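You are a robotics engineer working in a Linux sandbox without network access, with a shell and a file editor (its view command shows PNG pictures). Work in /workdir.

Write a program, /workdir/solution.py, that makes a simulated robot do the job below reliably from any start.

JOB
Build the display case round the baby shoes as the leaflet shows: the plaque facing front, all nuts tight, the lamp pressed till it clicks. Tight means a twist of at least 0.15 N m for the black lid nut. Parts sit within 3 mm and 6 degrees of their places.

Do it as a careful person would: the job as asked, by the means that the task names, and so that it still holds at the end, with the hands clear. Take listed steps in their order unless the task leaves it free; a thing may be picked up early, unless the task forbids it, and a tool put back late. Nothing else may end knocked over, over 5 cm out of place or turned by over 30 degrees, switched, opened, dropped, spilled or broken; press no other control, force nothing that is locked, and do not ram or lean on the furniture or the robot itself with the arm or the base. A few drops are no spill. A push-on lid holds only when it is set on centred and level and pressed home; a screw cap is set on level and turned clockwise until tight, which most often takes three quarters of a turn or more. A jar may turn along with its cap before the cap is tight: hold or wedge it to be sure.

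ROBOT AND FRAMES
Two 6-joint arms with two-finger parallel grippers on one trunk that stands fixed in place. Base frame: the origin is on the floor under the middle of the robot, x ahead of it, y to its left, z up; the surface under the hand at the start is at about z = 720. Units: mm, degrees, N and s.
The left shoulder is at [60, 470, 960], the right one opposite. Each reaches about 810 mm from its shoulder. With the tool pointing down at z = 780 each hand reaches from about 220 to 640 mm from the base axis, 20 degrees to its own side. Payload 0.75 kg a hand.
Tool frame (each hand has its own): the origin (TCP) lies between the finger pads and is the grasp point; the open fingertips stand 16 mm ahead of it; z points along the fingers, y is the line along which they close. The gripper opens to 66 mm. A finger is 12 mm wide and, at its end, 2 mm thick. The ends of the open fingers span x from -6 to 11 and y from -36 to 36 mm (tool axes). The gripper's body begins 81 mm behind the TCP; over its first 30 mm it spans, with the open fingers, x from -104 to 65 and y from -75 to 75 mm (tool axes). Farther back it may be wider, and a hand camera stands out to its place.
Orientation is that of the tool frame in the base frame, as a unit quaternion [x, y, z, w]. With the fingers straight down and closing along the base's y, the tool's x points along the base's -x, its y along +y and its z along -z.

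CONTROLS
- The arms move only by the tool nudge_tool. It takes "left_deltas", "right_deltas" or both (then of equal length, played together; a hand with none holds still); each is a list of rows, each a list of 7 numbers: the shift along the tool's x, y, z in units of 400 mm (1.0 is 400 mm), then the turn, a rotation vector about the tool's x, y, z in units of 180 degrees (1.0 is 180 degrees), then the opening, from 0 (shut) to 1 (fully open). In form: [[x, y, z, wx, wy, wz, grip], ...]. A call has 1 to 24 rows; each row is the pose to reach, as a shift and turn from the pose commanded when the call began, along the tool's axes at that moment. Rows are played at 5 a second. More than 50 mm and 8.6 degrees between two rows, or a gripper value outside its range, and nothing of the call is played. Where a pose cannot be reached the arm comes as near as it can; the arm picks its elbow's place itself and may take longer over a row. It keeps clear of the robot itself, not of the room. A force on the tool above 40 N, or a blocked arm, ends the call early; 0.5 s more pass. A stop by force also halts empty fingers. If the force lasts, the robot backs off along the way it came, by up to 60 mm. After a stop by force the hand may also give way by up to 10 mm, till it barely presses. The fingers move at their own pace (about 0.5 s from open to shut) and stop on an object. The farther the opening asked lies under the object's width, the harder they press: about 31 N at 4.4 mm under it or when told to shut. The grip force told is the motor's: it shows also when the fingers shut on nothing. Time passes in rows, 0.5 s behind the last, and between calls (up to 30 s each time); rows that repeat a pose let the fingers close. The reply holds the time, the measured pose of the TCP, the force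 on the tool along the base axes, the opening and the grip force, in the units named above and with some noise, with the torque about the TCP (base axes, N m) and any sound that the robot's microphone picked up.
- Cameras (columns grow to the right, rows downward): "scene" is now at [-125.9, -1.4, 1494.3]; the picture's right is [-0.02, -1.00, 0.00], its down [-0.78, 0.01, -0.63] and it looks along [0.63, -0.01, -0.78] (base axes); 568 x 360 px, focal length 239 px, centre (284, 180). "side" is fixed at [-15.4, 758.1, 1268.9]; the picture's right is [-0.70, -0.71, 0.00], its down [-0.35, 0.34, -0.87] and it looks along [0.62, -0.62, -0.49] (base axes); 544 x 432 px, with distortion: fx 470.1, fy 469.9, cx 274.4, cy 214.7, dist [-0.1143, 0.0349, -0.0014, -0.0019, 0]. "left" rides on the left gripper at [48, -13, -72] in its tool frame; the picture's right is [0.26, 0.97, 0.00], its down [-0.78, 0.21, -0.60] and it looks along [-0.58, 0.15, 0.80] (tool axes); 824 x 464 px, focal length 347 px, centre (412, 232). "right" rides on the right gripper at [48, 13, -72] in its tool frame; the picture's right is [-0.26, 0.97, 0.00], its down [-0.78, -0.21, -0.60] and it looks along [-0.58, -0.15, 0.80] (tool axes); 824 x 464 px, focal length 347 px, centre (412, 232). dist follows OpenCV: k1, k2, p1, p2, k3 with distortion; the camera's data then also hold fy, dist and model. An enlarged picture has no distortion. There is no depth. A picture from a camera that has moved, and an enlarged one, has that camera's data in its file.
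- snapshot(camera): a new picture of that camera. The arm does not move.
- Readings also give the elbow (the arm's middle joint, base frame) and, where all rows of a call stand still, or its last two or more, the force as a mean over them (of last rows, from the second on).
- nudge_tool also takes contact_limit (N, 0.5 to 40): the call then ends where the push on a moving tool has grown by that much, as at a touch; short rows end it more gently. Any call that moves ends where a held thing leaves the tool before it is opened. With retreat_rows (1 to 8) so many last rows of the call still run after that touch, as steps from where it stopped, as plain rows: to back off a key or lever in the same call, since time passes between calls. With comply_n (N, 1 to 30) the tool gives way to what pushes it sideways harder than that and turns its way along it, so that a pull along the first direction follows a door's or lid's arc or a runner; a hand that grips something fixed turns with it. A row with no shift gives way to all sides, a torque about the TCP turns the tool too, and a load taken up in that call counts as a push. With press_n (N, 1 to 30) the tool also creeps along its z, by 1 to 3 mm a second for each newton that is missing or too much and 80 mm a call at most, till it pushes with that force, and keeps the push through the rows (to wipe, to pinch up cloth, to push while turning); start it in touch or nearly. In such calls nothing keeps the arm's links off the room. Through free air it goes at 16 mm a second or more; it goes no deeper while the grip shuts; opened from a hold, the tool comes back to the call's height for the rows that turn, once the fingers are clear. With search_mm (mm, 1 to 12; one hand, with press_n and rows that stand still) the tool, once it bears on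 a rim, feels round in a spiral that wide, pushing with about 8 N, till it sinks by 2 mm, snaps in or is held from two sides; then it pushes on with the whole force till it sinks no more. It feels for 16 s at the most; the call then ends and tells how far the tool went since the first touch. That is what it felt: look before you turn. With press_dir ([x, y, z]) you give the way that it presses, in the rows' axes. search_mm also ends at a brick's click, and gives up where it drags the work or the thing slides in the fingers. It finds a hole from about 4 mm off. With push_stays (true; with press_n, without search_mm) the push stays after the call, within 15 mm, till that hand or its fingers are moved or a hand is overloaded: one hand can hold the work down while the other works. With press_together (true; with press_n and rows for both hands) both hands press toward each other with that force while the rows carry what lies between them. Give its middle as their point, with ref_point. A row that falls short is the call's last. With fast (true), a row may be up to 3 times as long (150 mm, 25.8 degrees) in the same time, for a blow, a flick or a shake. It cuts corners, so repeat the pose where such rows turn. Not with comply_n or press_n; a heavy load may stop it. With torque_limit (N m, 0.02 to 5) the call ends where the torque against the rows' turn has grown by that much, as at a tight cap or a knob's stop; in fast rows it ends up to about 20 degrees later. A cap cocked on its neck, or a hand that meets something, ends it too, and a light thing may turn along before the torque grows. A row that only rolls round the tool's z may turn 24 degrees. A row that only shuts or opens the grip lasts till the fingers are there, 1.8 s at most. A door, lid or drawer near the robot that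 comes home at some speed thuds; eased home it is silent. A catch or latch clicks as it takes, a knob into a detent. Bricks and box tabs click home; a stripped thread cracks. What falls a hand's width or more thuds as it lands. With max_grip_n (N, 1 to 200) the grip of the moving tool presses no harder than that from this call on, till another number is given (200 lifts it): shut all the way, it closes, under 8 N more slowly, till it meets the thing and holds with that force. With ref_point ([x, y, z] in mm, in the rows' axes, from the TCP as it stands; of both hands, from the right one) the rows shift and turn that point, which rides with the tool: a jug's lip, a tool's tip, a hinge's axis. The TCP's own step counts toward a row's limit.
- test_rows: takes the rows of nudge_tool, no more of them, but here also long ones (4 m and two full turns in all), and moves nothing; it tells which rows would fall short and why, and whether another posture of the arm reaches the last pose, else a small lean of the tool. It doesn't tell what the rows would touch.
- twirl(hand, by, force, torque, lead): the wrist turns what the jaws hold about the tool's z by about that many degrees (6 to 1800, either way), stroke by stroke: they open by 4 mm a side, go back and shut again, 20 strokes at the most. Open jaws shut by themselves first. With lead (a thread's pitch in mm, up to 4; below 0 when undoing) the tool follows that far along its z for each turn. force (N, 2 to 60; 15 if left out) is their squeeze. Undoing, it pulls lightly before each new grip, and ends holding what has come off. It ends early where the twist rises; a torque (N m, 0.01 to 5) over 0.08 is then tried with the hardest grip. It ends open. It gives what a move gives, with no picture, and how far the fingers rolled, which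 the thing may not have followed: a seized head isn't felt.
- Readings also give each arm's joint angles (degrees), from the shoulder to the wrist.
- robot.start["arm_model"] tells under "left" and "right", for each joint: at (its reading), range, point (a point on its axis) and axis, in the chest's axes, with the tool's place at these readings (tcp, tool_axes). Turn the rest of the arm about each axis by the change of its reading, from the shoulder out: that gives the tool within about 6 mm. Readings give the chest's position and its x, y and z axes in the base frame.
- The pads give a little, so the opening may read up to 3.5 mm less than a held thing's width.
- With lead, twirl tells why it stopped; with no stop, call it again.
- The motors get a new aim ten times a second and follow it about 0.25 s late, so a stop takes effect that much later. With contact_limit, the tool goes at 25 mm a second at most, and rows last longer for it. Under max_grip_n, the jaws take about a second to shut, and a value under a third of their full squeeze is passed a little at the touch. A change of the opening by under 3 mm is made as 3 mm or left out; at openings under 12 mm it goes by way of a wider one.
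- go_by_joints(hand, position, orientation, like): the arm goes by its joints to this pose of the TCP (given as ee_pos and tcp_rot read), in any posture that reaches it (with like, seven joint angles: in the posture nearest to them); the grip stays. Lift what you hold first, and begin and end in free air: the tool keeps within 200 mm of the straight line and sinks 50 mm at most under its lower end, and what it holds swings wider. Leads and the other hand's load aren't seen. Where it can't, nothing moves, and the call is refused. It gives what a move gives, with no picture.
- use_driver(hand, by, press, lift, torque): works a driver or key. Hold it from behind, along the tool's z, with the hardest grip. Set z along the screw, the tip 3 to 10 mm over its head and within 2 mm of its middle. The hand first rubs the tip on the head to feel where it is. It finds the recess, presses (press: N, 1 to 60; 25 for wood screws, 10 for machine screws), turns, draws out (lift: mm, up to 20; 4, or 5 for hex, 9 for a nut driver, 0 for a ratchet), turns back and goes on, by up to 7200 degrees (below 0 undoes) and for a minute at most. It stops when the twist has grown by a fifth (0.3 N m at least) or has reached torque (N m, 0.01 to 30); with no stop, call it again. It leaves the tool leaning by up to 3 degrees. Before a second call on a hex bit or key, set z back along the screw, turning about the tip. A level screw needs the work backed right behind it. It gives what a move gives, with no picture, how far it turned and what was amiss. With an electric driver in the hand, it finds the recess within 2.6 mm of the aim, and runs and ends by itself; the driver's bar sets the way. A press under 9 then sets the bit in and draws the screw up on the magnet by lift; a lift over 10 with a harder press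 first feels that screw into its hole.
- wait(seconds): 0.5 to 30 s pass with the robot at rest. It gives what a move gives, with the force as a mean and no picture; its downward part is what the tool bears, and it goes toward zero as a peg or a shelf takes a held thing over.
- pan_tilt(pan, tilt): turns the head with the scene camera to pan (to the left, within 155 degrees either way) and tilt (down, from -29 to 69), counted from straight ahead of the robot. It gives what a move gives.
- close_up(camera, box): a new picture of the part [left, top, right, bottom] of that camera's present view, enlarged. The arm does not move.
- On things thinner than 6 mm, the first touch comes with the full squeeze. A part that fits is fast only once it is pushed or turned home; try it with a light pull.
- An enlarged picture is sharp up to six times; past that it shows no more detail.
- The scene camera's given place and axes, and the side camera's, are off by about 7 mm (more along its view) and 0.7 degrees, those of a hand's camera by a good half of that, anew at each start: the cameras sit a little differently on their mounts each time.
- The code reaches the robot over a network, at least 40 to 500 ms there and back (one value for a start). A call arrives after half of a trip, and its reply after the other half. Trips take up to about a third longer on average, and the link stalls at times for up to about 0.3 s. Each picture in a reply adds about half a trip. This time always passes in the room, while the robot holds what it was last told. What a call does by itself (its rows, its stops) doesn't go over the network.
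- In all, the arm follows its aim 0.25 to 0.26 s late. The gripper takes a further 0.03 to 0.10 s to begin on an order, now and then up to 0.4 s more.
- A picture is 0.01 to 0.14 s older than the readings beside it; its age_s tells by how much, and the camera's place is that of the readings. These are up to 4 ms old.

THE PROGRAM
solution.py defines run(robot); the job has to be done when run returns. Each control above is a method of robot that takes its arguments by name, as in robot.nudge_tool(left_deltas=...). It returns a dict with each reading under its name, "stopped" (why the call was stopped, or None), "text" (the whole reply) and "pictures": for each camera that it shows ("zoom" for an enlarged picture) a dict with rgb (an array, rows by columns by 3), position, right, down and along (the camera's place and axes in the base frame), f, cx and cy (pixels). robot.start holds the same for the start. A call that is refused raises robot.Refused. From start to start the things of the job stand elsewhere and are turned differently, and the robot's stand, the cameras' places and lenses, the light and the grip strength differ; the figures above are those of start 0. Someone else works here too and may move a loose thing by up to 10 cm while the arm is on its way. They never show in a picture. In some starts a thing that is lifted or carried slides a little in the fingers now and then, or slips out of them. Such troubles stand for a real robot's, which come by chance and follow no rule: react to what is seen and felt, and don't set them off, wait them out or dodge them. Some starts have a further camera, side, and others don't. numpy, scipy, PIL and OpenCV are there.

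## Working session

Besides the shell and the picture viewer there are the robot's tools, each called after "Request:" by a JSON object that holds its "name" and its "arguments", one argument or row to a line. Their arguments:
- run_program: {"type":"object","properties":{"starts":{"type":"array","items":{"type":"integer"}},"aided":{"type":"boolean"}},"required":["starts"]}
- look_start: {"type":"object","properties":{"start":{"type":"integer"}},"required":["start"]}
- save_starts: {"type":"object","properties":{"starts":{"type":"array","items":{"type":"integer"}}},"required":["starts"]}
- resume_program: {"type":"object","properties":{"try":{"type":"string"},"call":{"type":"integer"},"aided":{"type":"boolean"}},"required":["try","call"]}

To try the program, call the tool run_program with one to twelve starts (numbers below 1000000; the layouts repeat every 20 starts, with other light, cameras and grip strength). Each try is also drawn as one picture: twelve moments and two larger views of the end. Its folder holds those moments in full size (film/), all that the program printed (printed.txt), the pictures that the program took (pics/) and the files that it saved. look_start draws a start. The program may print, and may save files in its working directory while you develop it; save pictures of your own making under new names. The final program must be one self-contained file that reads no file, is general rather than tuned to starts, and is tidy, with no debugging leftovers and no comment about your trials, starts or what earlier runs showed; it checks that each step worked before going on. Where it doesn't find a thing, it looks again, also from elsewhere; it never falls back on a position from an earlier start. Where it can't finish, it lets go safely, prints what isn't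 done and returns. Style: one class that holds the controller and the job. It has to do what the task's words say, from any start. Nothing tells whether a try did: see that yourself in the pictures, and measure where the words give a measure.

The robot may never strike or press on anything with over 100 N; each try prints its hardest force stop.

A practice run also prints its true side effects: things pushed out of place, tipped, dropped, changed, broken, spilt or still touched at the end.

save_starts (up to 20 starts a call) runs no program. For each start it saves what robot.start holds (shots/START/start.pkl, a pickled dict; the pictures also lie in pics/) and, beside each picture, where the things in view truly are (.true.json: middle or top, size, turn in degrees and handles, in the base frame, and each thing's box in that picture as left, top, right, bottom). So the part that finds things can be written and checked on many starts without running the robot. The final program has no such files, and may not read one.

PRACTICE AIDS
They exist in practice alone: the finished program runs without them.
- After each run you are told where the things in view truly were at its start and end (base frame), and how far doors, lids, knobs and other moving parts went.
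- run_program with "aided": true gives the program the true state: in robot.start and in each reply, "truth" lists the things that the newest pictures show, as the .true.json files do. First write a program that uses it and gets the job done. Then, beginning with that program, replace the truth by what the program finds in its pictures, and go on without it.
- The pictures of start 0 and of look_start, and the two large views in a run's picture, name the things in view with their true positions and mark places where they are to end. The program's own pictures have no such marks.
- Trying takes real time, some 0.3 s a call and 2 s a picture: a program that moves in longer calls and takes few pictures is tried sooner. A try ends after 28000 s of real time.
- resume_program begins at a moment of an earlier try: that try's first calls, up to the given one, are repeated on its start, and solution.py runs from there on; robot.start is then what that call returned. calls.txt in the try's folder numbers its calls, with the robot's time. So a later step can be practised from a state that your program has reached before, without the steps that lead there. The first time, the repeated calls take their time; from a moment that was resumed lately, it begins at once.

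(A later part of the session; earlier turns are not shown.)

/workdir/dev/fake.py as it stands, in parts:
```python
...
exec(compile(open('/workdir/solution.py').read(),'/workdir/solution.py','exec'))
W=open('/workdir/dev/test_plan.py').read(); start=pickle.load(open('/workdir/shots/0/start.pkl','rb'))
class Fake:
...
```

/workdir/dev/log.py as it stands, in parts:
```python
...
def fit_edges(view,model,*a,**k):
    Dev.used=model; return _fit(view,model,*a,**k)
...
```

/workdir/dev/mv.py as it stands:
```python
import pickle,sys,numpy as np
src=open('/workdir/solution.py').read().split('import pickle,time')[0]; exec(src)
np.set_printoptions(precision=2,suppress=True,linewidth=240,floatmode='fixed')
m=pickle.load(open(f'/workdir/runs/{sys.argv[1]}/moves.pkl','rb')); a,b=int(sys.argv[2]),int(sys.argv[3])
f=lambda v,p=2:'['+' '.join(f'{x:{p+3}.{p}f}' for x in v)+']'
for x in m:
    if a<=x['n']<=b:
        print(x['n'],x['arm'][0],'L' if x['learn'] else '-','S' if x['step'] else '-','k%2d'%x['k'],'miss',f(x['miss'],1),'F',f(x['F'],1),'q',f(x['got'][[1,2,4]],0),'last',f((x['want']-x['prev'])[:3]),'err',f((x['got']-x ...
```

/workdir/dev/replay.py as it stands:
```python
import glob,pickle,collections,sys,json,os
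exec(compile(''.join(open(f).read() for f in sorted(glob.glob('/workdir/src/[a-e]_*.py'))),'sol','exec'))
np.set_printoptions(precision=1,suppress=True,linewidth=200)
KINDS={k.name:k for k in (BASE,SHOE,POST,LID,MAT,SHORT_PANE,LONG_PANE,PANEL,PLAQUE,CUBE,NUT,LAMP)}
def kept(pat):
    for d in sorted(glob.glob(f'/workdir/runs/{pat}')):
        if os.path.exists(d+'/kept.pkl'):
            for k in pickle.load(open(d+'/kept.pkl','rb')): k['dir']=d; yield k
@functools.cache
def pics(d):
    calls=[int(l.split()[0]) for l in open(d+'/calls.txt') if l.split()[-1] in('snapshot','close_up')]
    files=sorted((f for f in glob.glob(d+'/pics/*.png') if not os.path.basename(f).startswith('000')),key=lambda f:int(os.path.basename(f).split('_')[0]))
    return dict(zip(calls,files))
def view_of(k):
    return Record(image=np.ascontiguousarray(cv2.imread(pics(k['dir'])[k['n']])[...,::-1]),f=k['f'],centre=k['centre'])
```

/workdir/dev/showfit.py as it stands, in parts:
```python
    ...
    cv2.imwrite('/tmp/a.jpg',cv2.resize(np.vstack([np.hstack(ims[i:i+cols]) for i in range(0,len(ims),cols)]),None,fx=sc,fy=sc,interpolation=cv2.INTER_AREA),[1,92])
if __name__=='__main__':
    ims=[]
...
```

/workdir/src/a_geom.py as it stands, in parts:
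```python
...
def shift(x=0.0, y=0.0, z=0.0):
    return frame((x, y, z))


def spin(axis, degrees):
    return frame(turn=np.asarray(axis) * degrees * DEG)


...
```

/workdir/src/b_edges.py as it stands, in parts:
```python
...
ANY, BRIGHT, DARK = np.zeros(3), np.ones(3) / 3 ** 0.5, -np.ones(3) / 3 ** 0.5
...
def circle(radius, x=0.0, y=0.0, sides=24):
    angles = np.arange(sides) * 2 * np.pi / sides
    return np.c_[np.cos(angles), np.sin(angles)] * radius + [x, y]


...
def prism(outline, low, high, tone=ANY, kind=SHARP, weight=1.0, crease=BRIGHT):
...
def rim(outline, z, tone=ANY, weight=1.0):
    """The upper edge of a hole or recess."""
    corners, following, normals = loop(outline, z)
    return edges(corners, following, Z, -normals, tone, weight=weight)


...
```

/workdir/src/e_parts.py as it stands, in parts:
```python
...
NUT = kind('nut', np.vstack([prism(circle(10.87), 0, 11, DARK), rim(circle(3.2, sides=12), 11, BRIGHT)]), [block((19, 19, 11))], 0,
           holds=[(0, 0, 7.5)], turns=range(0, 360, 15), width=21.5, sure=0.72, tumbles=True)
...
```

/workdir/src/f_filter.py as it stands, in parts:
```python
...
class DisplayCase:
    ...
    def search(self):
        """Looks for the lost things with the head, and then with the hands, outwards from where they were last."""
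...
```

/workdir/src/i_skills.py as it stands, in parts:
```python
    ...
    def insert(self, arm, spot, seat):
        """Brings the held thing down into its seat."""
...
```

```bash
cd /workdir && grep -nE "SETBACK|PLAN nut|found nut|TURN|CALL.*reach" runs/020_start227/log.txt | cut -c1-160 | head -60
```

```text
15:[11 t5] found nut [-59.8 403.6 -22. ] scene 0.93 35.51
16:[11 t5] found nut [-69.8 232.8 -22. ] scene 0.93 35.18
17:[11 t5] found nut [-69.8 338.7 -22. ] scene 0.93 35.37
18:[11 t5] found nut [-71.8 298.8 -22. ] scene 0.92 35.24
894:[613 t611] PLAN nut [  70.  -105.    81.5] left tilt -20.0 hold [0.  0.  9.4] cost 2.92  
896:[615 t620] SETBACK the nut is not where it was
940:[670 t709] PLAN nut [  70.  -105.    81.5] left tilt -20.0 hold [0.  0.  9.4] cost 2.93  
942:[673 t719] SETBACK the nut is not where it was
946:[684 t728] found nut [-69.7 341.  -21.8] left 0.78 34.72
988:[726 t803] PLAN nut [  70.  -105.    81.5] left tilt -20.0 hold [0.  0.  9.4] cost 2.93  
990:[729 t813] SETBACK the nut is not where it was
1034:[783 t899] PLAN nut [  70.  -105.    81.5] left tilt -20.0 hold [0.  0.  9.4] cost 2.94  
1039:[786 t909] SETBACK the nut is not where it was
1043:[797 t917] found nut [-59.7 407.6 -21.8] left 0.86 40.07
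1044:[797 t917] found nut [-69.9 234.7 -21.8] left 0.8 35.7
1085:[842 t1005] PLAN nut [  70.  -105.    81.5] left tilt -20.0 hold [0.  0.  9.4] cost 2.93  
1087:[845 t1015] SETBACK the nut is not where it was
1091:[856 t1024] found nut [-69.8 341.6 -21.7] left 0.81 35.45
1132:[898 t1098] PLAN nut [  70.  -105.    81.5] left tilt -20.0 hold [0.  0.  9.4] cost 2.93  
1134:[901 t1108] SETBACK the nut is not where it was
1138:[912 t1117] found nut [-69.9 341.9 -21.7] left 0.78 35.04
1179:[954 t1192] PLAN nut [  70.  -105.    81.5] left tilt -20.0 hold [0.  0.  9.4] cost 2.94  
1182:[959 t1202] SETBACK the nut is not where it was
1184:[968 t1206] found nut [-56.6 409.4 -28.3] scene 0.94 35.58
1228:[1012 t1278] PLAN nut [  70.  -105.    81.5] left tilt -20.0 hold [0.  0.  9.4] cost 2.95  
1231:[1015 t1288] SETBACK the nut is not where it was
1236:[1028 t1299] found nut [-70.3 234.6 -21.7] left 0.81 36.19
1277:[1070 t1383] PLAN nut [ 70.  105.   81.5] left tilt 0.0 hold [0.  0.  7.5] cost 2.12  
1306:[1097 t1412] TURN left tilt -0.0 rows 20
1363:[1171 t1560] PLAN nut [ -70.  -105.    81.5] left tilt -10.0 hold [0.  0.  8.5] cost 2.44  
1392:[1198 t1590] TURN right tilt -0.0 rows 20
1452:[1273 t1742] SETBACK no nut is found within reach
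1454:[1283 t1752] found nut [-53.2 408.3 -28.2] scene 0.94 35.58
1498:[1327 t1824] SETBACK no nut is found within reach
1543:[1380 t1907] SETBACK no nut is found within reach
1589:[1433 t1986] SETBACK no nut is found within reach
1634:[1486 t2064] SETBACK no nut is found within reach
1638:[1501 t2078] found nut [-57.1 407.8 -21.5] left 0.87 40.69
1680:[1539 t2142] PLAN nut [-70.  105.   81.5] left tilt -5.0 hold [0. 0. 8.] cost 2.18  
1706:[1565 t2169] TURN left tilt -0.0 rows 20
```

```bash
cd /workdir && awk -F'[][ ]' '($2>=610 && $2<=616) || ($2>=783 && $2<=786)|| ($2>=954 && $2<=960)' runs/020_start227/log.txt | cut -c1-170; ls runs/020_start227/ov | awk -F. '$1>=613 && $1<=616 || $1>=783 && $1<=786|| $1>=954 && $1<=960' | tr '\n' ' '; python3 dev/sheet.py /tmp/a.jpg runs/020_start227 615 786 957 959 -c 2 -s 1
```

```text
[612 t611]      see scene base ok m0.68 n99 [-0.2 -0.3  0.3 -0.  -0.1 -0.1] sd [0.3 0.1 0.5 0.1 0.1 0.1]
[612 t611]      see scene lid ok m0.76 n237 [-0.5  0.3  0.6 -0.3  0.4 -0. ] sd [0.2 0.1 0.3 0.1 0.1 0.1]
[613 t611]      see left base ok m0.48 n36 [-0.4  0.8  0.5  0.1  0.2  0.1] sd [0.2 0.2 0.2 0.1 0.1 0.1]
[613 t611]      see left post ok m0.75 n112 [-0.2  0.1  0.8  0.1  0.2  0.1] sd [0.4 0.5 0.5 0.2 0.2 0.3]
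[613 t611]      see left post ok m0.84 n134 [ 0.8 -0.1 -1.2 -0.  -0.1 -0.1] sd [0.3 0.3 0.4 0.1 0.2 0.2]
[613 t611]      see left post ok m0.67 n196 [ 1.9 -0.2 -2.6 -0.1  0.3  0.2] sd [0.4 0.1 0.3 0.1 0.2 0.2]
[613 t611]      see left lid ok m0.63 n328 [-0.2  0.1  0.3 -0.  -0.  -0. ] sd [0. 0. 0. 0. 0. 0.]
[613 t611] released [ 0.3  1.   0.8 -0.1  0.1  0.1]
[613 t611] PLAN nut [  70.  -105.    81.5] left tilt -20.0 hold [0.  0.  9.4] cost 2.92  
[615 t620]      see left nut NO m0.35 n68 [-0.3 -1.2 -1.3 -3.8  3.  -0.1] sd [0.2 0.3 1.3 1.5 1.1 1. ]
[615 t620] SETBACK the nut is not where it was
[783 t899] PLAN nut [  70.  -105.    81.5] left tilt -20.0 hold [0.  0.  9.4] cost 2.94  
[786 t909]      see left base ok m0.45 n27 [-0.3  0.1  0.5 -0.1 -0.1 -0.1] sd [0.2 0.3 0.6 0.2 0.2 0.1]
[786 t909]      see left post NO m0.56 n5 [ 0.  -0.8 -0.6  0.1 -0.  -0.1] sd [0.7 0.5 0.7 0.3 0.3 0.3]
[786 t909]      see left post ok m0.91 n51 [ 1.   0.4 -1.  -0.   0.  -0.1] sd [0.4 0.1 0.6 0.2 0.3 0.3]
[786 t909]      see left nut NO m0.39 n65 [-0.3  0.8 -0.8 -0.4 -0.2  0.3] sd [0.4 0.4 1.1 2.  2.2 1. ]
[786 t909] SETBACK the nut is not where it was
[954 t1192] PLAN nut [  70.  -105.    81.5] left tilt -20.0 hold [0.  0.  9.4] cost 2.94  
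[957 t1201]      see left nut ok m0.45 n68 [ 0.7 -1.2  6.2 -0.6 -1.4  0.4] sd [0.2 0.1 0.9 0.8 0.8 1. ]
[959 t1202]      see left nut NO m0.39 n84 [  0.   -2.6   4.6 -11.5  -1.3   0.5] sd [0.1 0.1 0.7 0.5 0.7 1. ]
[959 t1202] SETBACK the nut is not where it was
0613.jpg 0615.jpg 0786.jpg 0957.jpg 0959.jpg 
```

View /tmp/a.jpg

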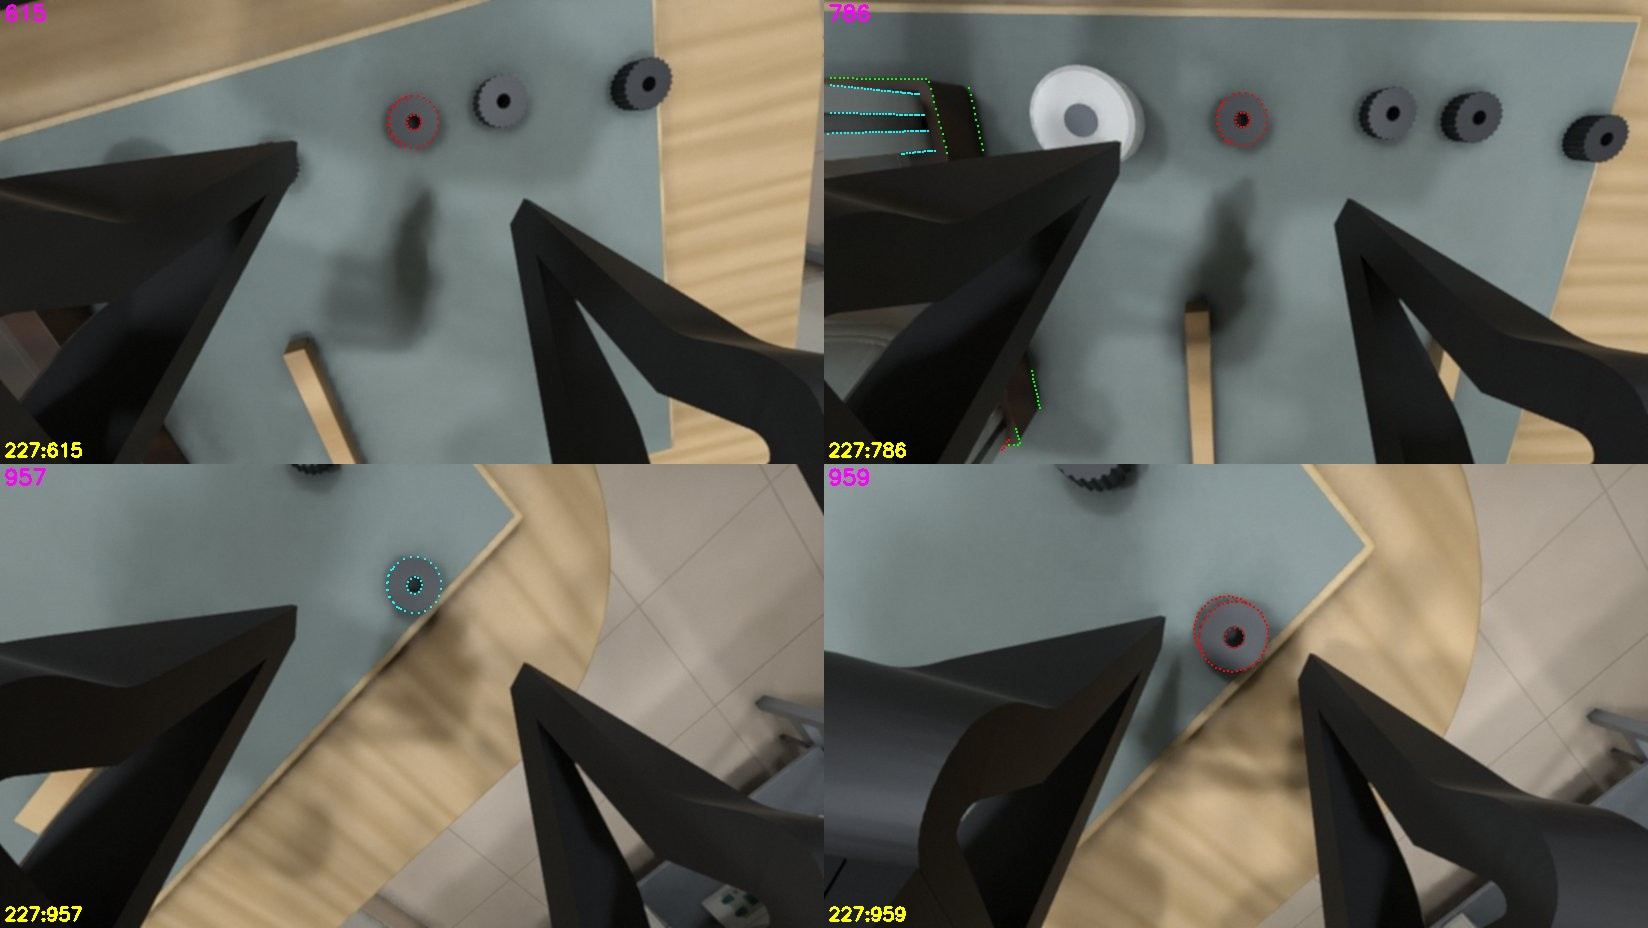

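```bash
cd /workdir && cat > dev/thr.py <<'EOF'
"""match of present vs absent things: python3 dev/thr.py nut"""
import sys; sys.path.insert(0,'/workdir/dev')
from replay import *
def loose_prior(k):
    P=k['prior'].copy()
    if KINDS[k['name']].period==0: P[5]=P[:,5]=0; P[5,5]=1
    return P
def evaluate(name,variants,pats=('017_start2*','020_start*'),most=260,sel=lambda k:not k['held'] and k['cam']!='scene'):
    ks=[k for p in pats for k in kept(p) if k['name']==name and sel(k)]
    ks.sort(key=lambda k:k['match']); ks=ks[:most//2]+ks[most//2::max(1,(len(ks)-most//2)//(most//2))]
    out=[]
    for k in ks:
        v=view_of(k); so=k['solids'].astype(float); P=loose_prior(k); row=[]
        Q=P+np.diag([4,4,2.5,2,2,0.])**2
        for model,faint in variants:
            f=fit_edges(v,model,k['start'],P,so,faint); g=fit_edges(v,model,k['start']@spin(Z,k['n']*77)@shift(40),Q,so,faint)
            row+=[f.match,g.match if g.support>8 else 0]
        out.append(row)
    return ks,np.array(out)
def report(ks,out):
    np.set_printoptions(precision=2)
    for i in range(out.shape[1]//2): print(i,'present',np.percentile(out[:,2*i],[0,2,5,10,25,50]),'absent',np.percentile(out[:,2*i+1],[50,75,90,95,98]))
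if __name__=='__main__':
    for name in sys.argv[1:]:
        K=KINDS[name]; print(name); report(*evaluate(name,[(K.model,4),(K.model,2.5)],most=80))
EOF
cat > /tmp/t.py <<'EOF'
import sys; sys.path.insert(0,'/workdir/dev')
from thr import *
hole=lambda w:rim(circle(3.2,sides=12),11,BRIGHT,w)
body=lambda t:prism(circle(10.87),0,11,t)
V=[(NUT.model,4),(NUT.model,2),(np.vstack([body(DARK),hole(2.5)]),2.5),(np.vstack([body(ANY),hole(2.5)]),2.5),(np.vstack([body(DARK),hole(2.5)]),1.5)]
sel=lambda k:not k['held'] and k['cam']!='scene' and k['dir'][-3:] not in('218','238','207','201') 
ks,out=evaluate('nut',V,most=120,sel=sel); report(ks,out)
for k,o in list(zip(ks,out))[:16]: print(k['dir'][-3:],k['n'],o[::2])
EOF
time python3 /tmp/t.py
```

```text
0 present [0.11 0.34 0.37 0.45 0.55 0.59] absent [0.15 0.2  0.29 0.36 0.63]
1 present [0.22 0.38 0.43 0.49 0.59 0.62] absent [0.23 0.29 0.34 0.45 0.72]
2 present [0.2  0.46 0.53 0.55 0.59 0.64] absent [0.19 0.25 0.31 0.38 0.49]
3 present [0.21 0.47 0.56 0.57 0.6  0.69] absent [0.24 0.3  0.39 0.5  0.62]
4 present [0.29 0.46 0.55 0.58 0.6  0.66] absent [0.27 0.33 0.39 0.46 0.59]
221 1338 [0.11 0.22 0.2  0.21 0.29]
205 1008 [0.15 0.27 0.24 0.27 0.35]
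227 845 [0.33 0.42 0.52 0.67 0.55]
227 615 [0.35 0.42 0.52 0.72 0.55]
227 673 [0.35 0.42 0.57 0.71 0.54]
227 1015 [0.37 0.44 0.53 0.67 0.57]
203 1156 [0.37 0.36 0.41 0.42 0.41]
227 786 [0.39 0.47 0.56 0.73 0.59]
227 959 [0.39 0.4  0.52 0.76 0.54]
203 1001 [0.4  0.48 0.54 0.69 0.58]
203 1016 [0.43 0.48 0.54 0.73 0.57]
227 957 [0.45 0.49 0.59 0.71 0.62]
229 831 [0.46 0.54 0.59 0.71 0.62]
203 1031 [0.42 0.46 0.54 0.69 0.56]
227 901 [0.47 0.49 0.62 0.74 0.66]
225 835 [0.49 0.59 0.62 0.69 0.66]
real	0m26.954s
user	0m52.203s
sys	0m0.359s
```

```bash
cd /workdir && grep -nE "SETBACK|PLAN nut|found nut|TURN|CALL.*reach|seated|released" runs/020_start238/log.txt | awk -F'[][ ]' '$2>=560' | cut -c1-170 | head -50
```

```text
914:[604 t704] seated [0.3 0.  0.7 0.1 0.3 0. ]
926:[611 t710] released [ 0.4 -0.2  0.1  1.   0.1  0.5]
948:[632 t740] seated [ 0.4 -0.2  0.5 -0.3 -0.1  0.1]
956:[638 t745] released [ 0.2 -0.2  0.2  0.1  0.2 -0.1]
957:[638 t745] PLAN nut [  70.  -105.    81.5] left tilt -35.0 hold [ 0.   0.  10.3] cost 4.08  
974:[658 t777] seated [ 0.5 -0.4  3.8  0.1 -0.2 -0. ]
980:[664 t782] released [-0.  -0.1  4.1 -0.4 -0.2  0.1]
981:[664 t782] TURN right tilt -25.0 rows 17
1100:[769 t986] SETBACK the fingers missed the nut
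1148:[830 t1117] PLAN nut [  70.  -105.    81.5] left tilt -35.0 hold [ 0.   0.  10.3] cost 4.22  
1274:[1024 t1318] SETBACK the nut does not go in
1287:[1035 t1330] PLAN nut [  70.  -105.    81.5] right tilt 15.0 hold [0. 0. 9.] cost 1.7  
1337:[1096 t1402] seated [-1.3  0.8  2.7 -0.1  0.3 -0.2]
1344:[1102 t1407] released [-0.5 -0.4  0.7  0.3  0.6 -0.1]
1345:[1102 t1407] TURN right tilt -20.0 rows 18
1640:[1341 t1837] SETBACK the nut does not get tight
1647:[1345 t1841] TURN right tilt -20.0 rows 18
1648:[1345 t1841] SETBACK the nut does not get tight
1694:[1406 t1972] PLAN nut [  70.  -105.    81.5] left tilt -35.0 hold [ 0.   0.  10.3] cost 4.32  
1818:[1600 t2168] SETBACK the nut does not go in
1831:[1610 t2179] PLAN nut [  70.  -105.    81.5] right tilt 15.0 hold [0. 0. 9.] cost 1.69  
1836:[1613 t2188] SETBACK the nut is not where it was
1838:[1622 t2194] found nut [  87.5 -100.4   81.7] scene 0.76 24.43
1882:[1673 t2316] PLAN nut [  70.  -105.    81.5] right tilt -20.0 hold [0.  0.  9.4] cost 2.9  
1887:[1676 t2324] SETBACK the nut is not where it was
1893:[1688 t2339] found nut [ 69.  -90.6  88. ] right 0.82 55.8
1933:[1736 t2452] PLAN nut [  70.  -105.    81.5] right tilt 15.0 hold [0. 0. 9.] cost 1.86  
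2060:[1930 t2644] SETBACK the nut does not go in
2075:[1940 t2655] PLAN nut [ 70.  105.   81.5] left tilt 0.0 hold [0.  0.  7.5] cost 2.15  
2100:[1960 t2680] seated [ 1.   0.6  2.7  0.1 -0.  -0. ]
2107:[1966 t2685] released [ 0.9  0.4  2.7  0.1  0.4 -0. ]
2108:[1966 t2685] TURN left tilt -0.0 rows 20
2171:[2052 t2866] SETBACK the fingers do not get round the nut
2219:[2122 t3027] PLAN nut [ 70.  105.   81.5] left tilt -35.0 hold [ 0.   0.  10.3] cost 3.33  
2371:[2315 t3221] SETBACK the nut does not go in
2383:[2322 t3228] seated [-0.3 -1.2 -0.1 -0.3 -0.3 -0. ]
2389:[2328 t3233] PLAN nut [ 70.  105.   81.5] left tilt 0.0 hold [0.  0.  7.5] cost 2.13  
2398:[2333 t3241] SETBACK the nut is not where it was
2400:[2342 t3247] found nut [ 184.8 -103.5  -22.1] scene 0.73 19.14
2401:[2342 t3247] found nut [ 82.9 -99.1  81.5] scene 0.9 29.04
2422:[2355 t3273] found nut [24.3 60.4 81.8] left 0.89 48.36
2443:[2392 t3356] PLAN nut [ 70.  105.   81.5] left tilt 0.0 hold [0.  0.  7.5] cost 2.05  
2479:[2423 t3393] seated [ 0.2 -0.9  2.5 -0.3 -0.2 -0. ]
2485:[2429 t3398] released [-1.1 -0.3  1.5 -0.1 -0.8 -0. ]
2486:[2429 t3398] TURN left tilt -0.0 rows 20
2547:[2510 t3559] PLAN nut [ -70.  -105.    81.5] right tilt -20.0 hold [0.  0.  9.4] cost 2.87  
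2553:[2515 t3571] SETBACK the nut is not where it was
2569:[2540 t3625] found nut [ 74.3 -91.   86. ] right 0.81 62.11
2595:[2585 t3733] PLAN nut [ -70.  -105.    81.5] right tilt 15.0 hold [0. 0. 9.] cost 2.11  
2623:[2606 t3759] seated [-0.1 -0.2  3.3  0.2  0.  -0.2]
```

```bash
cd /workdir && awk -F'[][ ]' '$2>=638 && $2<=775' runs/020_start238/log.txt | grep -vE "see .* (base|post)" | cut -c1-210 | head -70
```

```text
[638 t745]      see left lid ok m0.70 n280 [ 0.  -0.1  0.4 -0.1 -0.2 -0. ] sd [0. 0. 0. 0. 0. 0.]
[638 t745] released [ 0.2 -0.2  0.2  0.1  0.2 -0.1]
[638 t745] PLAN nut [  70.  -105.    81.5] left tilt -35.0 hold [ 0.   0.  10.3] cost 4.08  
[640 t754]      see left nut ok m0.82 n66 [-0.3  0.2  0.   0.7  0.1  0.7] sd [0.2 0.2 0.7 0.7 0.7 1. ]
[642 t756]      see left nut ok m0.69 n80 [ 0.1 -0.1  0.3 -0.1 -0.1  1.3] sd [0.1 0.1 0.4 0.5 0.6 0.9]
[645 t760]   closed off [-0.3  0.2 -0.2 -0.  -0.1 -0.5] gap 20.1 force 30.0
[647 t762]      see left nut ok m0.53 n58 [ 0.5  0.2 -0.5 -0.3 -2.8  0.9] sd [0.1 0.2 0.4 0.9 0.7 1. ]
[651 t770]      see left nut ok m0.59 n56 [ 0.1  0.2 -1.1  0.2 -0.9  0.7] sd [0.1 0.2 0.4 0.8 0.7 1. ]
[654 t772]      see left nut ok m0.60 n56 [-0.   0.1 -0.7  0.3 -0.2  0.8] sd [0.1 0.2 0.3 0.8 0.7 1. ]
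[657 t776]   hop 0 aim [0. 0.] landed [-0.1 -0.2 -2.1] F [-3.6, 6.2, 0.6] grip [-0.6  0.2  0.1 -0.7 -3.  -0. ]
[658 t777]   lower 1.5 [ 0.5 -0.4  3.8  0.1 -0.2 -0. ] F [-1.5, 0.7, 4.2]
[658 t777] seated [ 0.5 -0.4  3.8  0.1 -0.2 -0. ]
[664 t782]      see left nut ok m0.80 n83 [-0.   0.1  0.5  0.8  0.8  1.3] sd [0.1 0.1 0.4 0.6 0.6 0.9]
[664 t782] released [-0.  -0.1  4.1 -0.4 -0.2  0.1]
[664 t782] TURN right tilt -25.0 rows 17
[668 t794]      see right nut ok m0.86 n75 [ 0.1 -0.4  0.2 -0.1  0.1  0.2] sd [0.1 0.4 0.4 0.4 0.5 1. ]
[670 t796]      see right nut ok m0.89 n77 [ 0.2 -0.4  0.3 -0.3 -0.1  0. ] sd [0.1 0.3 0.2 0.4 0.4 1. ]
[674 t804]   stroke 127.53 0.0 z [ 0.1 -0.   3.8 -0.  -0.   0. ] gap 20.3 [-7.3, -9.5, -0.6] [0.13, -0.07, 0.07] None
[677 t810]      see right nut ok m0.82 n75 [ 0.4 -0.9  0.2 -0.5  0.2 -1.2] sd [0.1 0.2 0.2 0.3 0.4 1. ]
[679 t815]   stroke 127.35 127.53 z [ 0.2 -0.1  3.3 -0.   0.   0. ] gap 20.7 [-7.6, -8.2, 0.1] [-0.06, 0.02, 0.08] None
[682 t821]      see right nut ok m0.82 n76 [ 0.5 -1.   0.1 -0.4 -0.2  1.3] sd [0.1 0.2 0.2 0.3 0.4 1. ]
[685 t828]   stroke 128.06 254.89 z [ 0.2 -0.1  2.8 -0.  -0.   0. ] gap 20.1 [-7.0, -9.8, -0.5] [0.1, 0.1, 0.08] None
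[688 t833]      see right nut ok m0.82 n75 [ 0.5 -1.3  0.3 -0.4  0.2 -1.4] sd [0.1 0.2 0.2 0.3 0.4 1. ]
[690 t839]   stroke 127.57 382.95 z [ 0.2 -0.1  2.5 -0.   0.  -0. ] gap 20.9 [-7.2, -9.3, 1.0] [0.14, 0.04, 0.06] None
[693 t844]      see right nut ok m0.87 n75 [ 0.4 -0.9  0.2 -0.5  0.1  0.4] sd [0.1 0.2 0.2 0.3 0.3 1. ]
[695 t850]   stroke 128.23 510.52 z [ 0.1 -0.1  2.2 -0.   0.   0. ] gap 20.1 [-7.7, -10.5, 0.4] [0.03, -0.05, 0.05] None
[698 t855]      see right nut ok m0.79 n76 [ 0.3 -1.1  0.3 -0.5  0.1 -1.4] sd [0.1 0.2 0.2 0.3 0.4 1. ]
[700 t861]   stroke 128.37 638.74 z [ 0.1 -0.1  1.8 -0.   0.  -0. ] gap 20.7 [-5.7, -9.0, 0.9] [0.12, 0.02, 0.07] None
[703 t867]      see right nut ok m0.86 n75 [ 0.2 -0.8  0.3 -0.4  0.1 -0.2] sd [0.1 0.2 0.2 0.3 0.3 1. ]
[705 t872]   stroke 128.28 767.11 z [ 0.1 -0.1  1.6 -0.   0.  -0. ] gap 20.1 [-5.7, -8.5, 0.1] [0.2, -0.01, 0.05] None
[708 t878]      see right nut ok m0.78 n75 [ 0.2 -1.   0.6 -0.6  0.1 -1.3] sd [0.1 0.2 0.2 0.3 0.4 1. ]
[710 t884]   stroke 128.73 895.39 z [ 0.1 -0.1  1.4 -0.   0.  -0. ] gap 20.7 [-7.4, -9.5, 0.0] [0.15, -0.04, 0.05] None
[713 t889]      see right nut ok m0.84 n75 [ 0.2 -0.7  0.3 -0.4  0.   0.1] sd [0.1 0.2 0.2 0.3 0.4 1. ]
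[715 t895]   stroke 128.89 1024.12 z [ 0.1 -0.1  0.9 -0.   0.  -0. ] gap 20.3 [-7.2, -9.9, 0.9] [0.09, 0.04, 0.06] None
[718 t900]      see right nut ok m0.77 n75 [ 0.3 -1.2  0.6 -0.6  0.  -1.5] sd [0.1 0.2 0.2 0.3 0.4 1. ]
[720 t906]   stroke 128.82 1153.01 z [ 0.1 -0.1  0.5 -0.   0.  -0. ] gap 20.3 [-7.8, -10.1, 0.1] [0.05, -0.05, 0.05] None
[723 t912]      see right nut ok m0.82 n75 [ 0.3 -1.   0.4 -0.5 -0.1 -0.9] sd [0.1 0.2 0.2 0.3 0.4 1. ]
[725 t918]   stroke 128.0 1281.82 z [ 0.1 -0.1  0.2 -0.  -0.  -0. ] gap 20.9 [-7.0, -9.1, 0.5] [0.15, 0.02, 0.1] None
[728 t923]      see right nut ok m0.80 n75 [ 0.3 -1.   0.3 -0.3 -0.4  1.3] sd [0.1 0.2 0.2 0.3 0.4 1. ]
[730 t931]   stroke 128.89 1409.82 z [ 0.1 -0.1 -0.2 -0.  -0.  -0. ] gap 20.5 [-6.8, -10.0, -0.1] [0.13, -0.06, 0.12] None
[733 t936]      see right nut ok m0.84 n75 [ 0.3 -0.9  0.2 -0.4 -0.1 -0.9] sd [0.1 0.2 0.2 0.3 0.4 1. ]
[735 t941]    CALL nudge_tool {'torque_limit': 0.27} stopped stopped in row 7 (right hand): the torque grew by the amount asked; the commanded pose is now the measured one stopped in row 7 (right hand): the tor
[735 t941]   stroke 44.74 1538.71 z [ 0.1 -0.1 -0.4 -0.  -0.  -0. ] gap 20.5 [-3.1, -2.6, -3.1] [0.14, -0.08, -0.12] stopped in row 7 (right hand): the torque grew by the amount asked; the commanded pose is now
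[740 t947]      see right nut ok m0.81 n78 [-0.  -1.1  0.5  0.   0.2 -1.2] sd [0.1 0.3 0.4 0.4 0.5 1. ]
[742 t948]      see right nut ok m0.81 n79 [ 0.2 -0.9  0.8 -0.2  0.3 -1.5] sd [0.1 0.3 0.3 0.4 0.4 1. ]
[746 t957]    CALL nudge_tool {'torque_limit': 0.27} stopped stopped in row 11 (right hand): the held thing left the tool; the commanded pose is now the measured one stopped in row 11 (right hand): the held thi
[746 t957]   stroke 81.15 1583.44 z [-0.1 -0.2 -0.5 -0.   0.   0. ] gap 0.0 [1.5, 1.0, 0.3] [-0.11, 0.03, -0.02] stopped in row 11 (right hand): the held thing left the tool; the commanded pose is now the measu
[751 t964]      see right nut NO m0.13 n79 [ 0.1 -0.9  1.1  0.8  0.2  0. ] sd [0.2 0.6 0.7 0.8 0.7 1. ]
[753 t966]      see right nut NO m0.22 n77 [-1.  -1.1  0.5  0.2 -0.1 -0. ] sd [0.1 0.4 0.4 0.6 0.6 1. ]
[757 t973]    CALL nudge_tool {'torque_limit': 0.27} stopped stopped in row 7 (right hand): the held thing left the tool; the commanded pose is now the measured one stopped in row 7 (right hand): the held thing
[757 t973]   stroke 49.91 1664.6 z [ 0.  0. -0.  0.  0.  0.] gap 0.0 [2.5, 2.6, 0.2] [-0.1, 0.06, -0.01] stopped in row 7 (right hand): the held thing left the tool; the commanded pose is now the measured one
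[762 t979]      see right nut NO m0.19 n75 [ 0.1  1.3 -2.   0.5 -0.   0.1] sd [0.2 0.6 0.6 0.6 0.7 1. ]
[764 t981]      see right nut NO m0.26 n78 [-0.3 -0.7 -0.  -0.7 -1.4  0.1] sd [0.1 0.5 0.4 0.5 0.6 1. ]
[769 t986] SETBACK the fingers missed the nut
[772 t989]      see right nut NO m0.23 n47 [-0.5 -6.4  4.7  0.3 -0.2 -0. ] sd [0.2 1.7 1.5 0.8 0.8 1. ]
```

```bash
cd /workdir && python3 dev/sheet.py /tmp/a.jpg runs/020_start238 733 742 751 762 -c 2 -s 1; python3 dev/mv.py 020_start238 733 757 | cut -c1-220; grep -h "left the tool" runs/020_start*/log.txt runs/017_start*/log.txt | grep stroke | cut -c1-150
```

```text
735 r - - k17 miss [ 2.3  1.3  1.6] F [-3.1 -2.6 -3.1] q [ 44  65  46] last [ 0.40  3.86 -7.53] err [-10.28 -14.09 27.05 35.94 -30.08] lag [-0.00 -0.56  1.28] tr [-0.37 -0.76] [ 1.44  1.11]
737 r - - k 4 miss [-0.3 -0.2 -2.9] F [ 7.4  6.5 -1.7] q [ 39  68  49] last [-0.07 -0.52  0.29] err [-0.19  0.57 -0.60  0.62  0.83] lag [ 0.02  0.86  0.09] tr [-0.37 -0.76] [ 1.44  1.11]
739 r L S k 8 miss [-0.3 -0.8  4.0] F [-10.3 -5.8 -0.7] q [ 52  41  77] last [ 0.00  0.00  0.00] err [ 0.09 -0.87  0.82 -0.43 -0.39] lag [ 0.09 -0.87  0.81] tr [ 0.00  0.00] [ 0.00  0.00]
741 r L S k 3 miss [ 0.8  0.7 -0.3] F [-2.9 -2.1  1.4] q [ 54  41  76] last [ 0.09  0.32 -0.04] err [ 0.01  0.32 -0.56 -0.03  0.14] lag [-0.19 -0.72  0.23] tr [-0.39 -0.39] [ 0.36  0.36]
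743 r L S k 3 miss [-0.8 -0.4 -4.3] F [ 3.4  1.8  0.9] q [ 56  42  74] last [ 0.09  0.19  0.02] err [-0.02  0.25  0.34  0.16 -0.24] lag [-0.21 -0.60  0.27] tr [-0.30 -0.20] [ 0.03  0.20]
744 r L S k 2 miss [ 0.3  0.4  0.7] F [-9.8 -8.2 -0.8] q [ 57  40  74] last [ 0.07  0.10 -0.10] err [ 0.01  0.31 -0.74 -0.05  0.51] lag [-0.19 -0.40 -0.16] tr [-0.22 -0.05] [ 0.16  0.38]
746 r - - k17 miss [ 6.9 -1.6  7.3] F [ 1.5  1.0  0.3] q [ 43  65  45] last [ 0.40  3.84 -7.49] err [-5.27 -14.64 27.18 12.44 -30.48] lag [ 0.04  0.00 -0.06] tr [-0.13  0.13] [-0.29  0.16]
748 r - - k 4 miss [-1.2  0.2 -4.2] F [ 7.5  6.6 -1.8] q [ 38  69  48] last [ 0.06 -0.53  0.30] err [ 0.13  0.46 -0.17 -0.08  0.33] lag [-0.06  0.98 -0.42] tr [-0.13  0.13] [-0.29  0.16]
750 r L S k14 miss [-0.2  0.0  4.5] F [-10.6 -7.1 -1.0] q [ 52  41  78] last [ 0.00  0.00  0.00] err [ 0.09 -0.65  0.34 -0.26 -0.13] lag [ 0.09 -0.65  0.35] tr [ 0.00  0.00] [ 0.00  0.00]
752 r L S k 3 miss [-1.1 -0.7 -6.6] F [ 5.7  4.3  0.6] q [ 52  46  73] last [ 0.12  0.02  0.53] err [ 0.04  0.53  0.16 -0.12 -0.06] lag [-0.18  0.04 -0.26] tr [-0.29 -0.29] [ 0.16  0.16]
754 r L S k 2 miss [ 0.5  0.4  2.8] F [ 0.0 -0.1  1.8] q [ 53  46  71] last [ 0.17  0.18  0.09] err [-0.00 -0.21 -0.10  0.01  0.05] lag [-0.20 -0.80 -0.42] tr [-0.06  0.03] [ 0.16  0.16]
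755 r L S k 3 miss [ 1.5 -0.7  0.3] F [-4.2 -2.3  1.7] q [ 54  46  71] last [ 0.04  0.12 -0.01] err [-0.09  0.06 -0.19 -0.14 -0.03] lag [-0.27 -0.65 -0.03] tr [-0.11 -0.08] [ 0.11  0.06]
757 r - - k17 miss [ 0.7  4.0  4.9] F [ 2.5  2.6  0.2] q [ 42  67  44] last [ 0.36  3.83 -7.48] err [-9.22 -15.34 28.83 32.70 -32.68] lag [ 0.00 -0.06 -0.01] tr [-0.08 -0.03] [ 0.00 -0.03]
[746 t957]   stroke 81.15 1583.44 z [-0.1 -0.2 -0.5 -0.   0.   0. ] gap 0.0 [1.5, 1.0, 0.3] [-0.11, 0.03, -0.02] stopped in row 11 (right hand): the h
[757 t973]   stroke 49.91 1664.6 z [ 0.  0. -0.  0.  0.  0.] gap 0.0 [2.5, 2.6, 0.2] [-0.1, 0.06, -0.01] stopped in row 7 (right hand): the held thing
[2040 t2851]   stroke 122.71 1552.72 z [0.3 0.  0.2 0.  0.  0. ] gap 0.0 [1.6, -0.7, 0.4] [0.01, 0.04, -0.03] stopped in row 17 (left hand): the held 
[838 t844]   stroke 33.69 0.0 z [-0.  -0.2  4.   0.  -0.   0. ] gap 0.0 [0.4, -1.3, 0.1] [-0.08, -0.01, 0.08] stopped in row 5 (right hand): the held 
[935 t1020]   stroke 72.32 0.0 z [-0.  -0.1  0.3  0.1 -0.  -0. ] gap 0.0 [-1.9, -3.4, 0.6] [0.07, -0.01, -0.07] stopped in row 10 (right hand): the he
[943 t1035]   stroke 64.73 72.32 z [ 0. -0.  0.  0.  0.  0.] gap 0.0 [-1.9, -2.0, -1.2] [0.05, -0.01, -0.08] stopped in row 9 (right hand): the held t
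[953 t1052]   stroke 30.8 137.05 z [ 0. -0.  0.  0.  0.  0.] gap 0.0 [-2.4, -1.0, -1.3] [0.1, 0.0, -0.03] stopped in row 5 (right hand): the held thin
```

View /tmp/a.jpg

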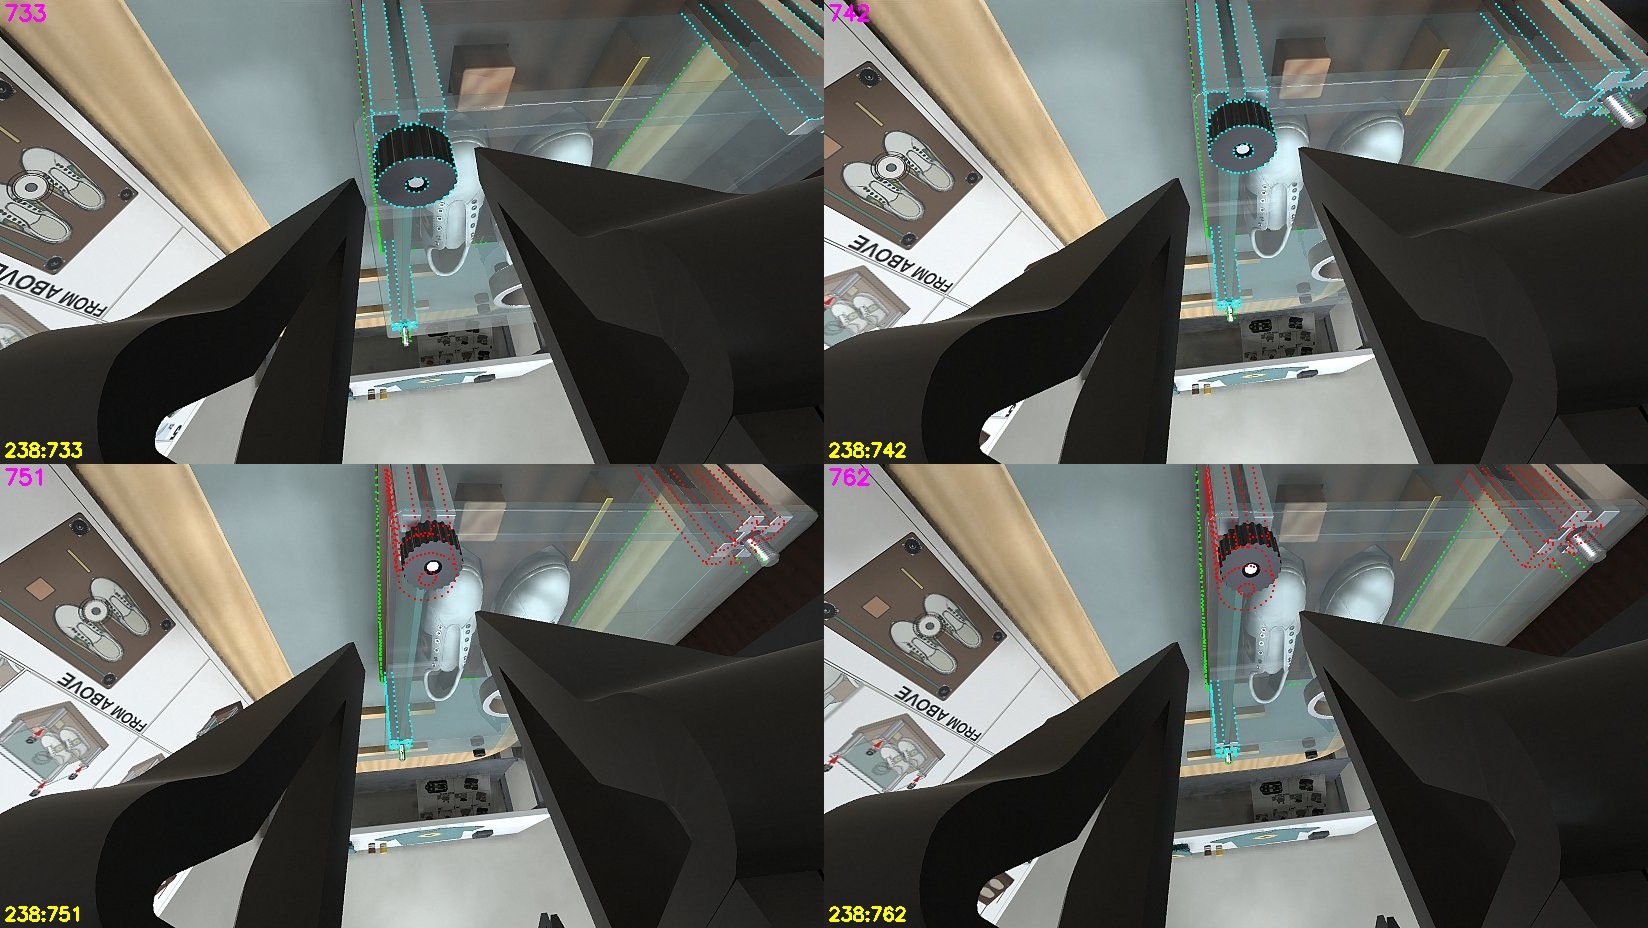

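```bash
cd /workdir && cat > dev/strokes.py <<'EOF'
import re,sys,glob
for d in sum([sorted(glob.glob('/workdir/runs/'+a)) for a in sys.argv[1:]],[]):
    cur=None
    for l in open(d+'/log.txt'):
        if 'TURN' in l:
            if cur: print(cur)
            m=re.search(r'TURN (\w)\w+ tilt (\S+) rows (\d+)',l); cur=f"{d[-3:]} {m[1]}{float(m[2]):4.0f} x{m[3]}: "
        elif ' stroke ' in l:
            m=re.search(r'stroke (\S+) (\S+) z .* gap (\S+) (\[.*?\]) (\[.*?\]) (.*)',l); a,t=float(m[1]),float(m[2]); s=m[6]
            if s!='None' or t>1650: cur+=f" {t:.0f}+{a:.0f}{'T' if 'torque' in s else 'L' if 'left the' in s else '' if s=='None' else '?'}({eval(m[5])[2]:.2f})"
    if cur: print(cur)
EOF
python3 dev/strokes.py '020_start*' '017_start*' | cut -c1-200
```

```text
221 r  -0 x20:  1346+147T(-0.13) 1493+149T(-0.08) 1641+78T(-0.16) 1719+4T(-0.10)
221 l -15 x20:  1348+133T(-0.26) 1481+31T(-0.14)
221 r  -0 x20:  1349+111T(-0.22) 1460+80T(-0.11) 1540+81T(-0.12) 1621+10T(-0.08)
221 r  -0 x20:  1496+61T(-0.19) 1706+149(0.24) 1856+30T(-0.13) 1886+29T(-0.11)
225 r  -0 x20:  1348+126T(-0.28) 1474+22T(-0.26)
225 l  -0 x20:  1497+50T(-0.14) 1548+11T(-0.30)
225 r  -0 x20:  1347+136T(-0.21) 1484+32T(-0.31)
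225 l  -0 x20:  1350+119T(-0.23) 1469+13T(-0.18)
227 l  -0 x20:  1497+9T(-0.27) 1527+12T(-0.14)
227 r  -0 x20:  1498+21T(-0.24) 1528+22T(-0.30)
227 l  -0 x20:  1497+11T(-0.34) 1527+16T(-0.12)
229 r  -0 x20:  1349+129T(-0.24) 1478+27T(-0.25)
229 l  -0 x20:  1347+127T(-0.27) 1474+20T(-0.22)
229 r  -0 x20:  1347+131T(-0.27) 1629+36T(-0.15) 1664+34T(-0.17)
229 l  -0 x20:  1348+124T(-0.27) 1472+18T(-0.23)
237 r  -0 x20:  1498+86T(-0.20) 1584+16T(-0.21)
237 l  -0 x20:  1351+127T(-0.19) 1478+21T(-0.17)
237 r  -0 x20:  1497+124T(-0.16) 1621+21T(-0.16)
237 l  -0 x20:  1350+126T(-0.24) 1626+23T(-0.10) 1656+22T(-0.15)
238 r -25 x17:  1539+45T(-0.12) 1583+81L(-0.02) 1665+50L(-0.01)
238 r -20 x18:  0+119T(-0.10) 797+51T(-0.07) 982+51T(-0.01) 1168+53T(-0.06) 1355+54T(-0.03) 1679+134(0.31) 1813+17T(-0.09) 1843+56T(-0.10) 1899+135(0.22) 2034+135(0.23) 2168+17T(-0.11) 2198+135(0.17) 
238 r -20 x18: 
238 l  -0 x20:  1498+55T(-0.09) 1553+123L(-0.03)
238 l  -0 x20:  597+35T(-0.16) 931+35T(-0.12) 1117+34T(-0.07) 1151+34T(-0.09)
238 r  -0 x20:  1345+127T(-0.15) 1471+20T(-0.16)
240 r -40 x11:  1414+71T(-0.15) 1732+82(0.28) 1814+82(0.31) 1896+82(0.27) 1978+83(0.30) 2061+3T(-0.13) 2091+3T(-0.11)
240 l  -5 x20:  1348+149T(-0.12) 1496+5T(-0.13)
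240 r -10 x20:  1350+136T(-0.24) 1635+36T(-0.08) 1670+149(0.36) 1820+149(0.35) 1969+150(0.39) 2119+2T(-0.10) 2149+3T(-0.05)
240 l  -0 x20:  1349+138T(-0.16) 1785+34T(-0.13) 1819+149(0.35) 1968+108T(-0.15) 2075+34T(-0.18)
243 r -10 x20:  1350+132T(-0.32) 1481+25T(-0.33)
243 l -10 x20:  1349+141T(-0.34) 1640+8T(-0.15) 1670+7T(-0.19)
243 r  -0 x20:  1496+83T(-0.25) 1579+16T(-0.24)
243 l  -0 x20:  1350+127T(-0.21) 1476+22T(-0.24)
201 r  -0 x20:  1347+122T(-0.17) 1469+10T(-0.34)
201 r -15 x20:  1348+113T(-0.33) 1460+8T(-0.43)
201 r  -0 x20:  1346+121T(-0.37) 1467+21T(-0.28)
203 r -10 x20:  1501+38T(-0.19) 1687+6T(-0.16) 1694+7T(-0.10)
203 l  -5 x20: 
203 l  -5 x20:  1353+131T(-0.21) 1782+29T(-0.12) 1810+3T(-0.25)
203 r  -0 x20:  1347+121T(-0.18) 1619+15T(-0.17) 1634+16T(-0.14)
203 l  -0 x20:  1349+126T(-0.17) 1475+21T(-0.13)
205 r  -0 x20:  1349+127T(-0.26) 1476+28T(-0.15)
205 l  -0 x20:  1348+138T(-0.16) 1486+4T(-0.16)
205 r  -0 x20:  1497+16T(-0.27) 1513+18T(-0.22)
205 l  -0 x20:  1498+5T(-0.21) 1504+7T(-0.19)
207 r  -0 x20: 
207 r  -0 x20:  0+34L(0.08) 1380+134T(-0.25)
207 r  -0 x20:  0+72L(-0.07) 72+65L(-0.08) 137+31L(-0.03)
207 r  -0 x20: 
207 r  -0 x20: 
207 r  -0 x20: 
207 l  -0 x20:  1349+114T(-0.23) 1463+8T(-0.31)
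207 r  -0 x20: 
207 r  -0 x20: 
207 r  -0 x20: 
207 r  -0 x20: 
207 r  -0 x20: 
207 l  -0 x20:  750+148T(-0.26) 898+8T(-0.39)
207 l  -0 x20:  1497+51T(-0.26) 1549+17T(-0.24)
212 r -35 x15:  1356+113T(0.05) 1469+15T(-0.05)
212 l  -0 x20:  1347+138T(-0.17) 1485+33T(-0.26)
212 r  -0 x20:  1499+16T(-0.24) 1515+19T(-0.15)
212 l  -0 x20:  1350+142T(-0.21) 1492+4T(-0.07)
213 r  -0 x20:  1350+136T(-0.18) 1486+34T(-0.08)
213 l  -5 x20:  1498+12T(-0.16) 1511+13T(-0.14)
213 r  -0 x20:  1349+114T(-0.14) 1463+6T(-0.07)
213 l  -0 x20:  1351+149T(-0.16) 1501+7T(-0.13)
218 r -30 x18:  1487+135T(-0.07) 1756+135(0.29) 1891+2T(-0.16) 1893+30T(-0.05)
218 l  -0 x20: 
218 l  -0 x20: 
218 l  -0 x20: 
218 l  -0 x20: 
218 l  -0 x20: 
218 l  -0 x20: 
218 r  -0 x20:  1349+127T(-0.20) 1625+27T(-0.09) 1652+25T(-0.16)
218 l  -0 x20:  1501+50T(-0.13) 1700+14T(-0.22) 1714+15T(-0.09)
220 r -40 x10:  1509+23T(-0.11) 1606+29T(-0.05) 1635+29T(-0.03)
220 l  -5 x20:  1496+12T(-0.24) 1509+14T(-0.20)
220 r -10 x20:  1350+123T(-0.25) 1473+22T(-0.14)
220 l  -0 x20:  1499+48T(-0.21) 1547+15T(-0.16)
```

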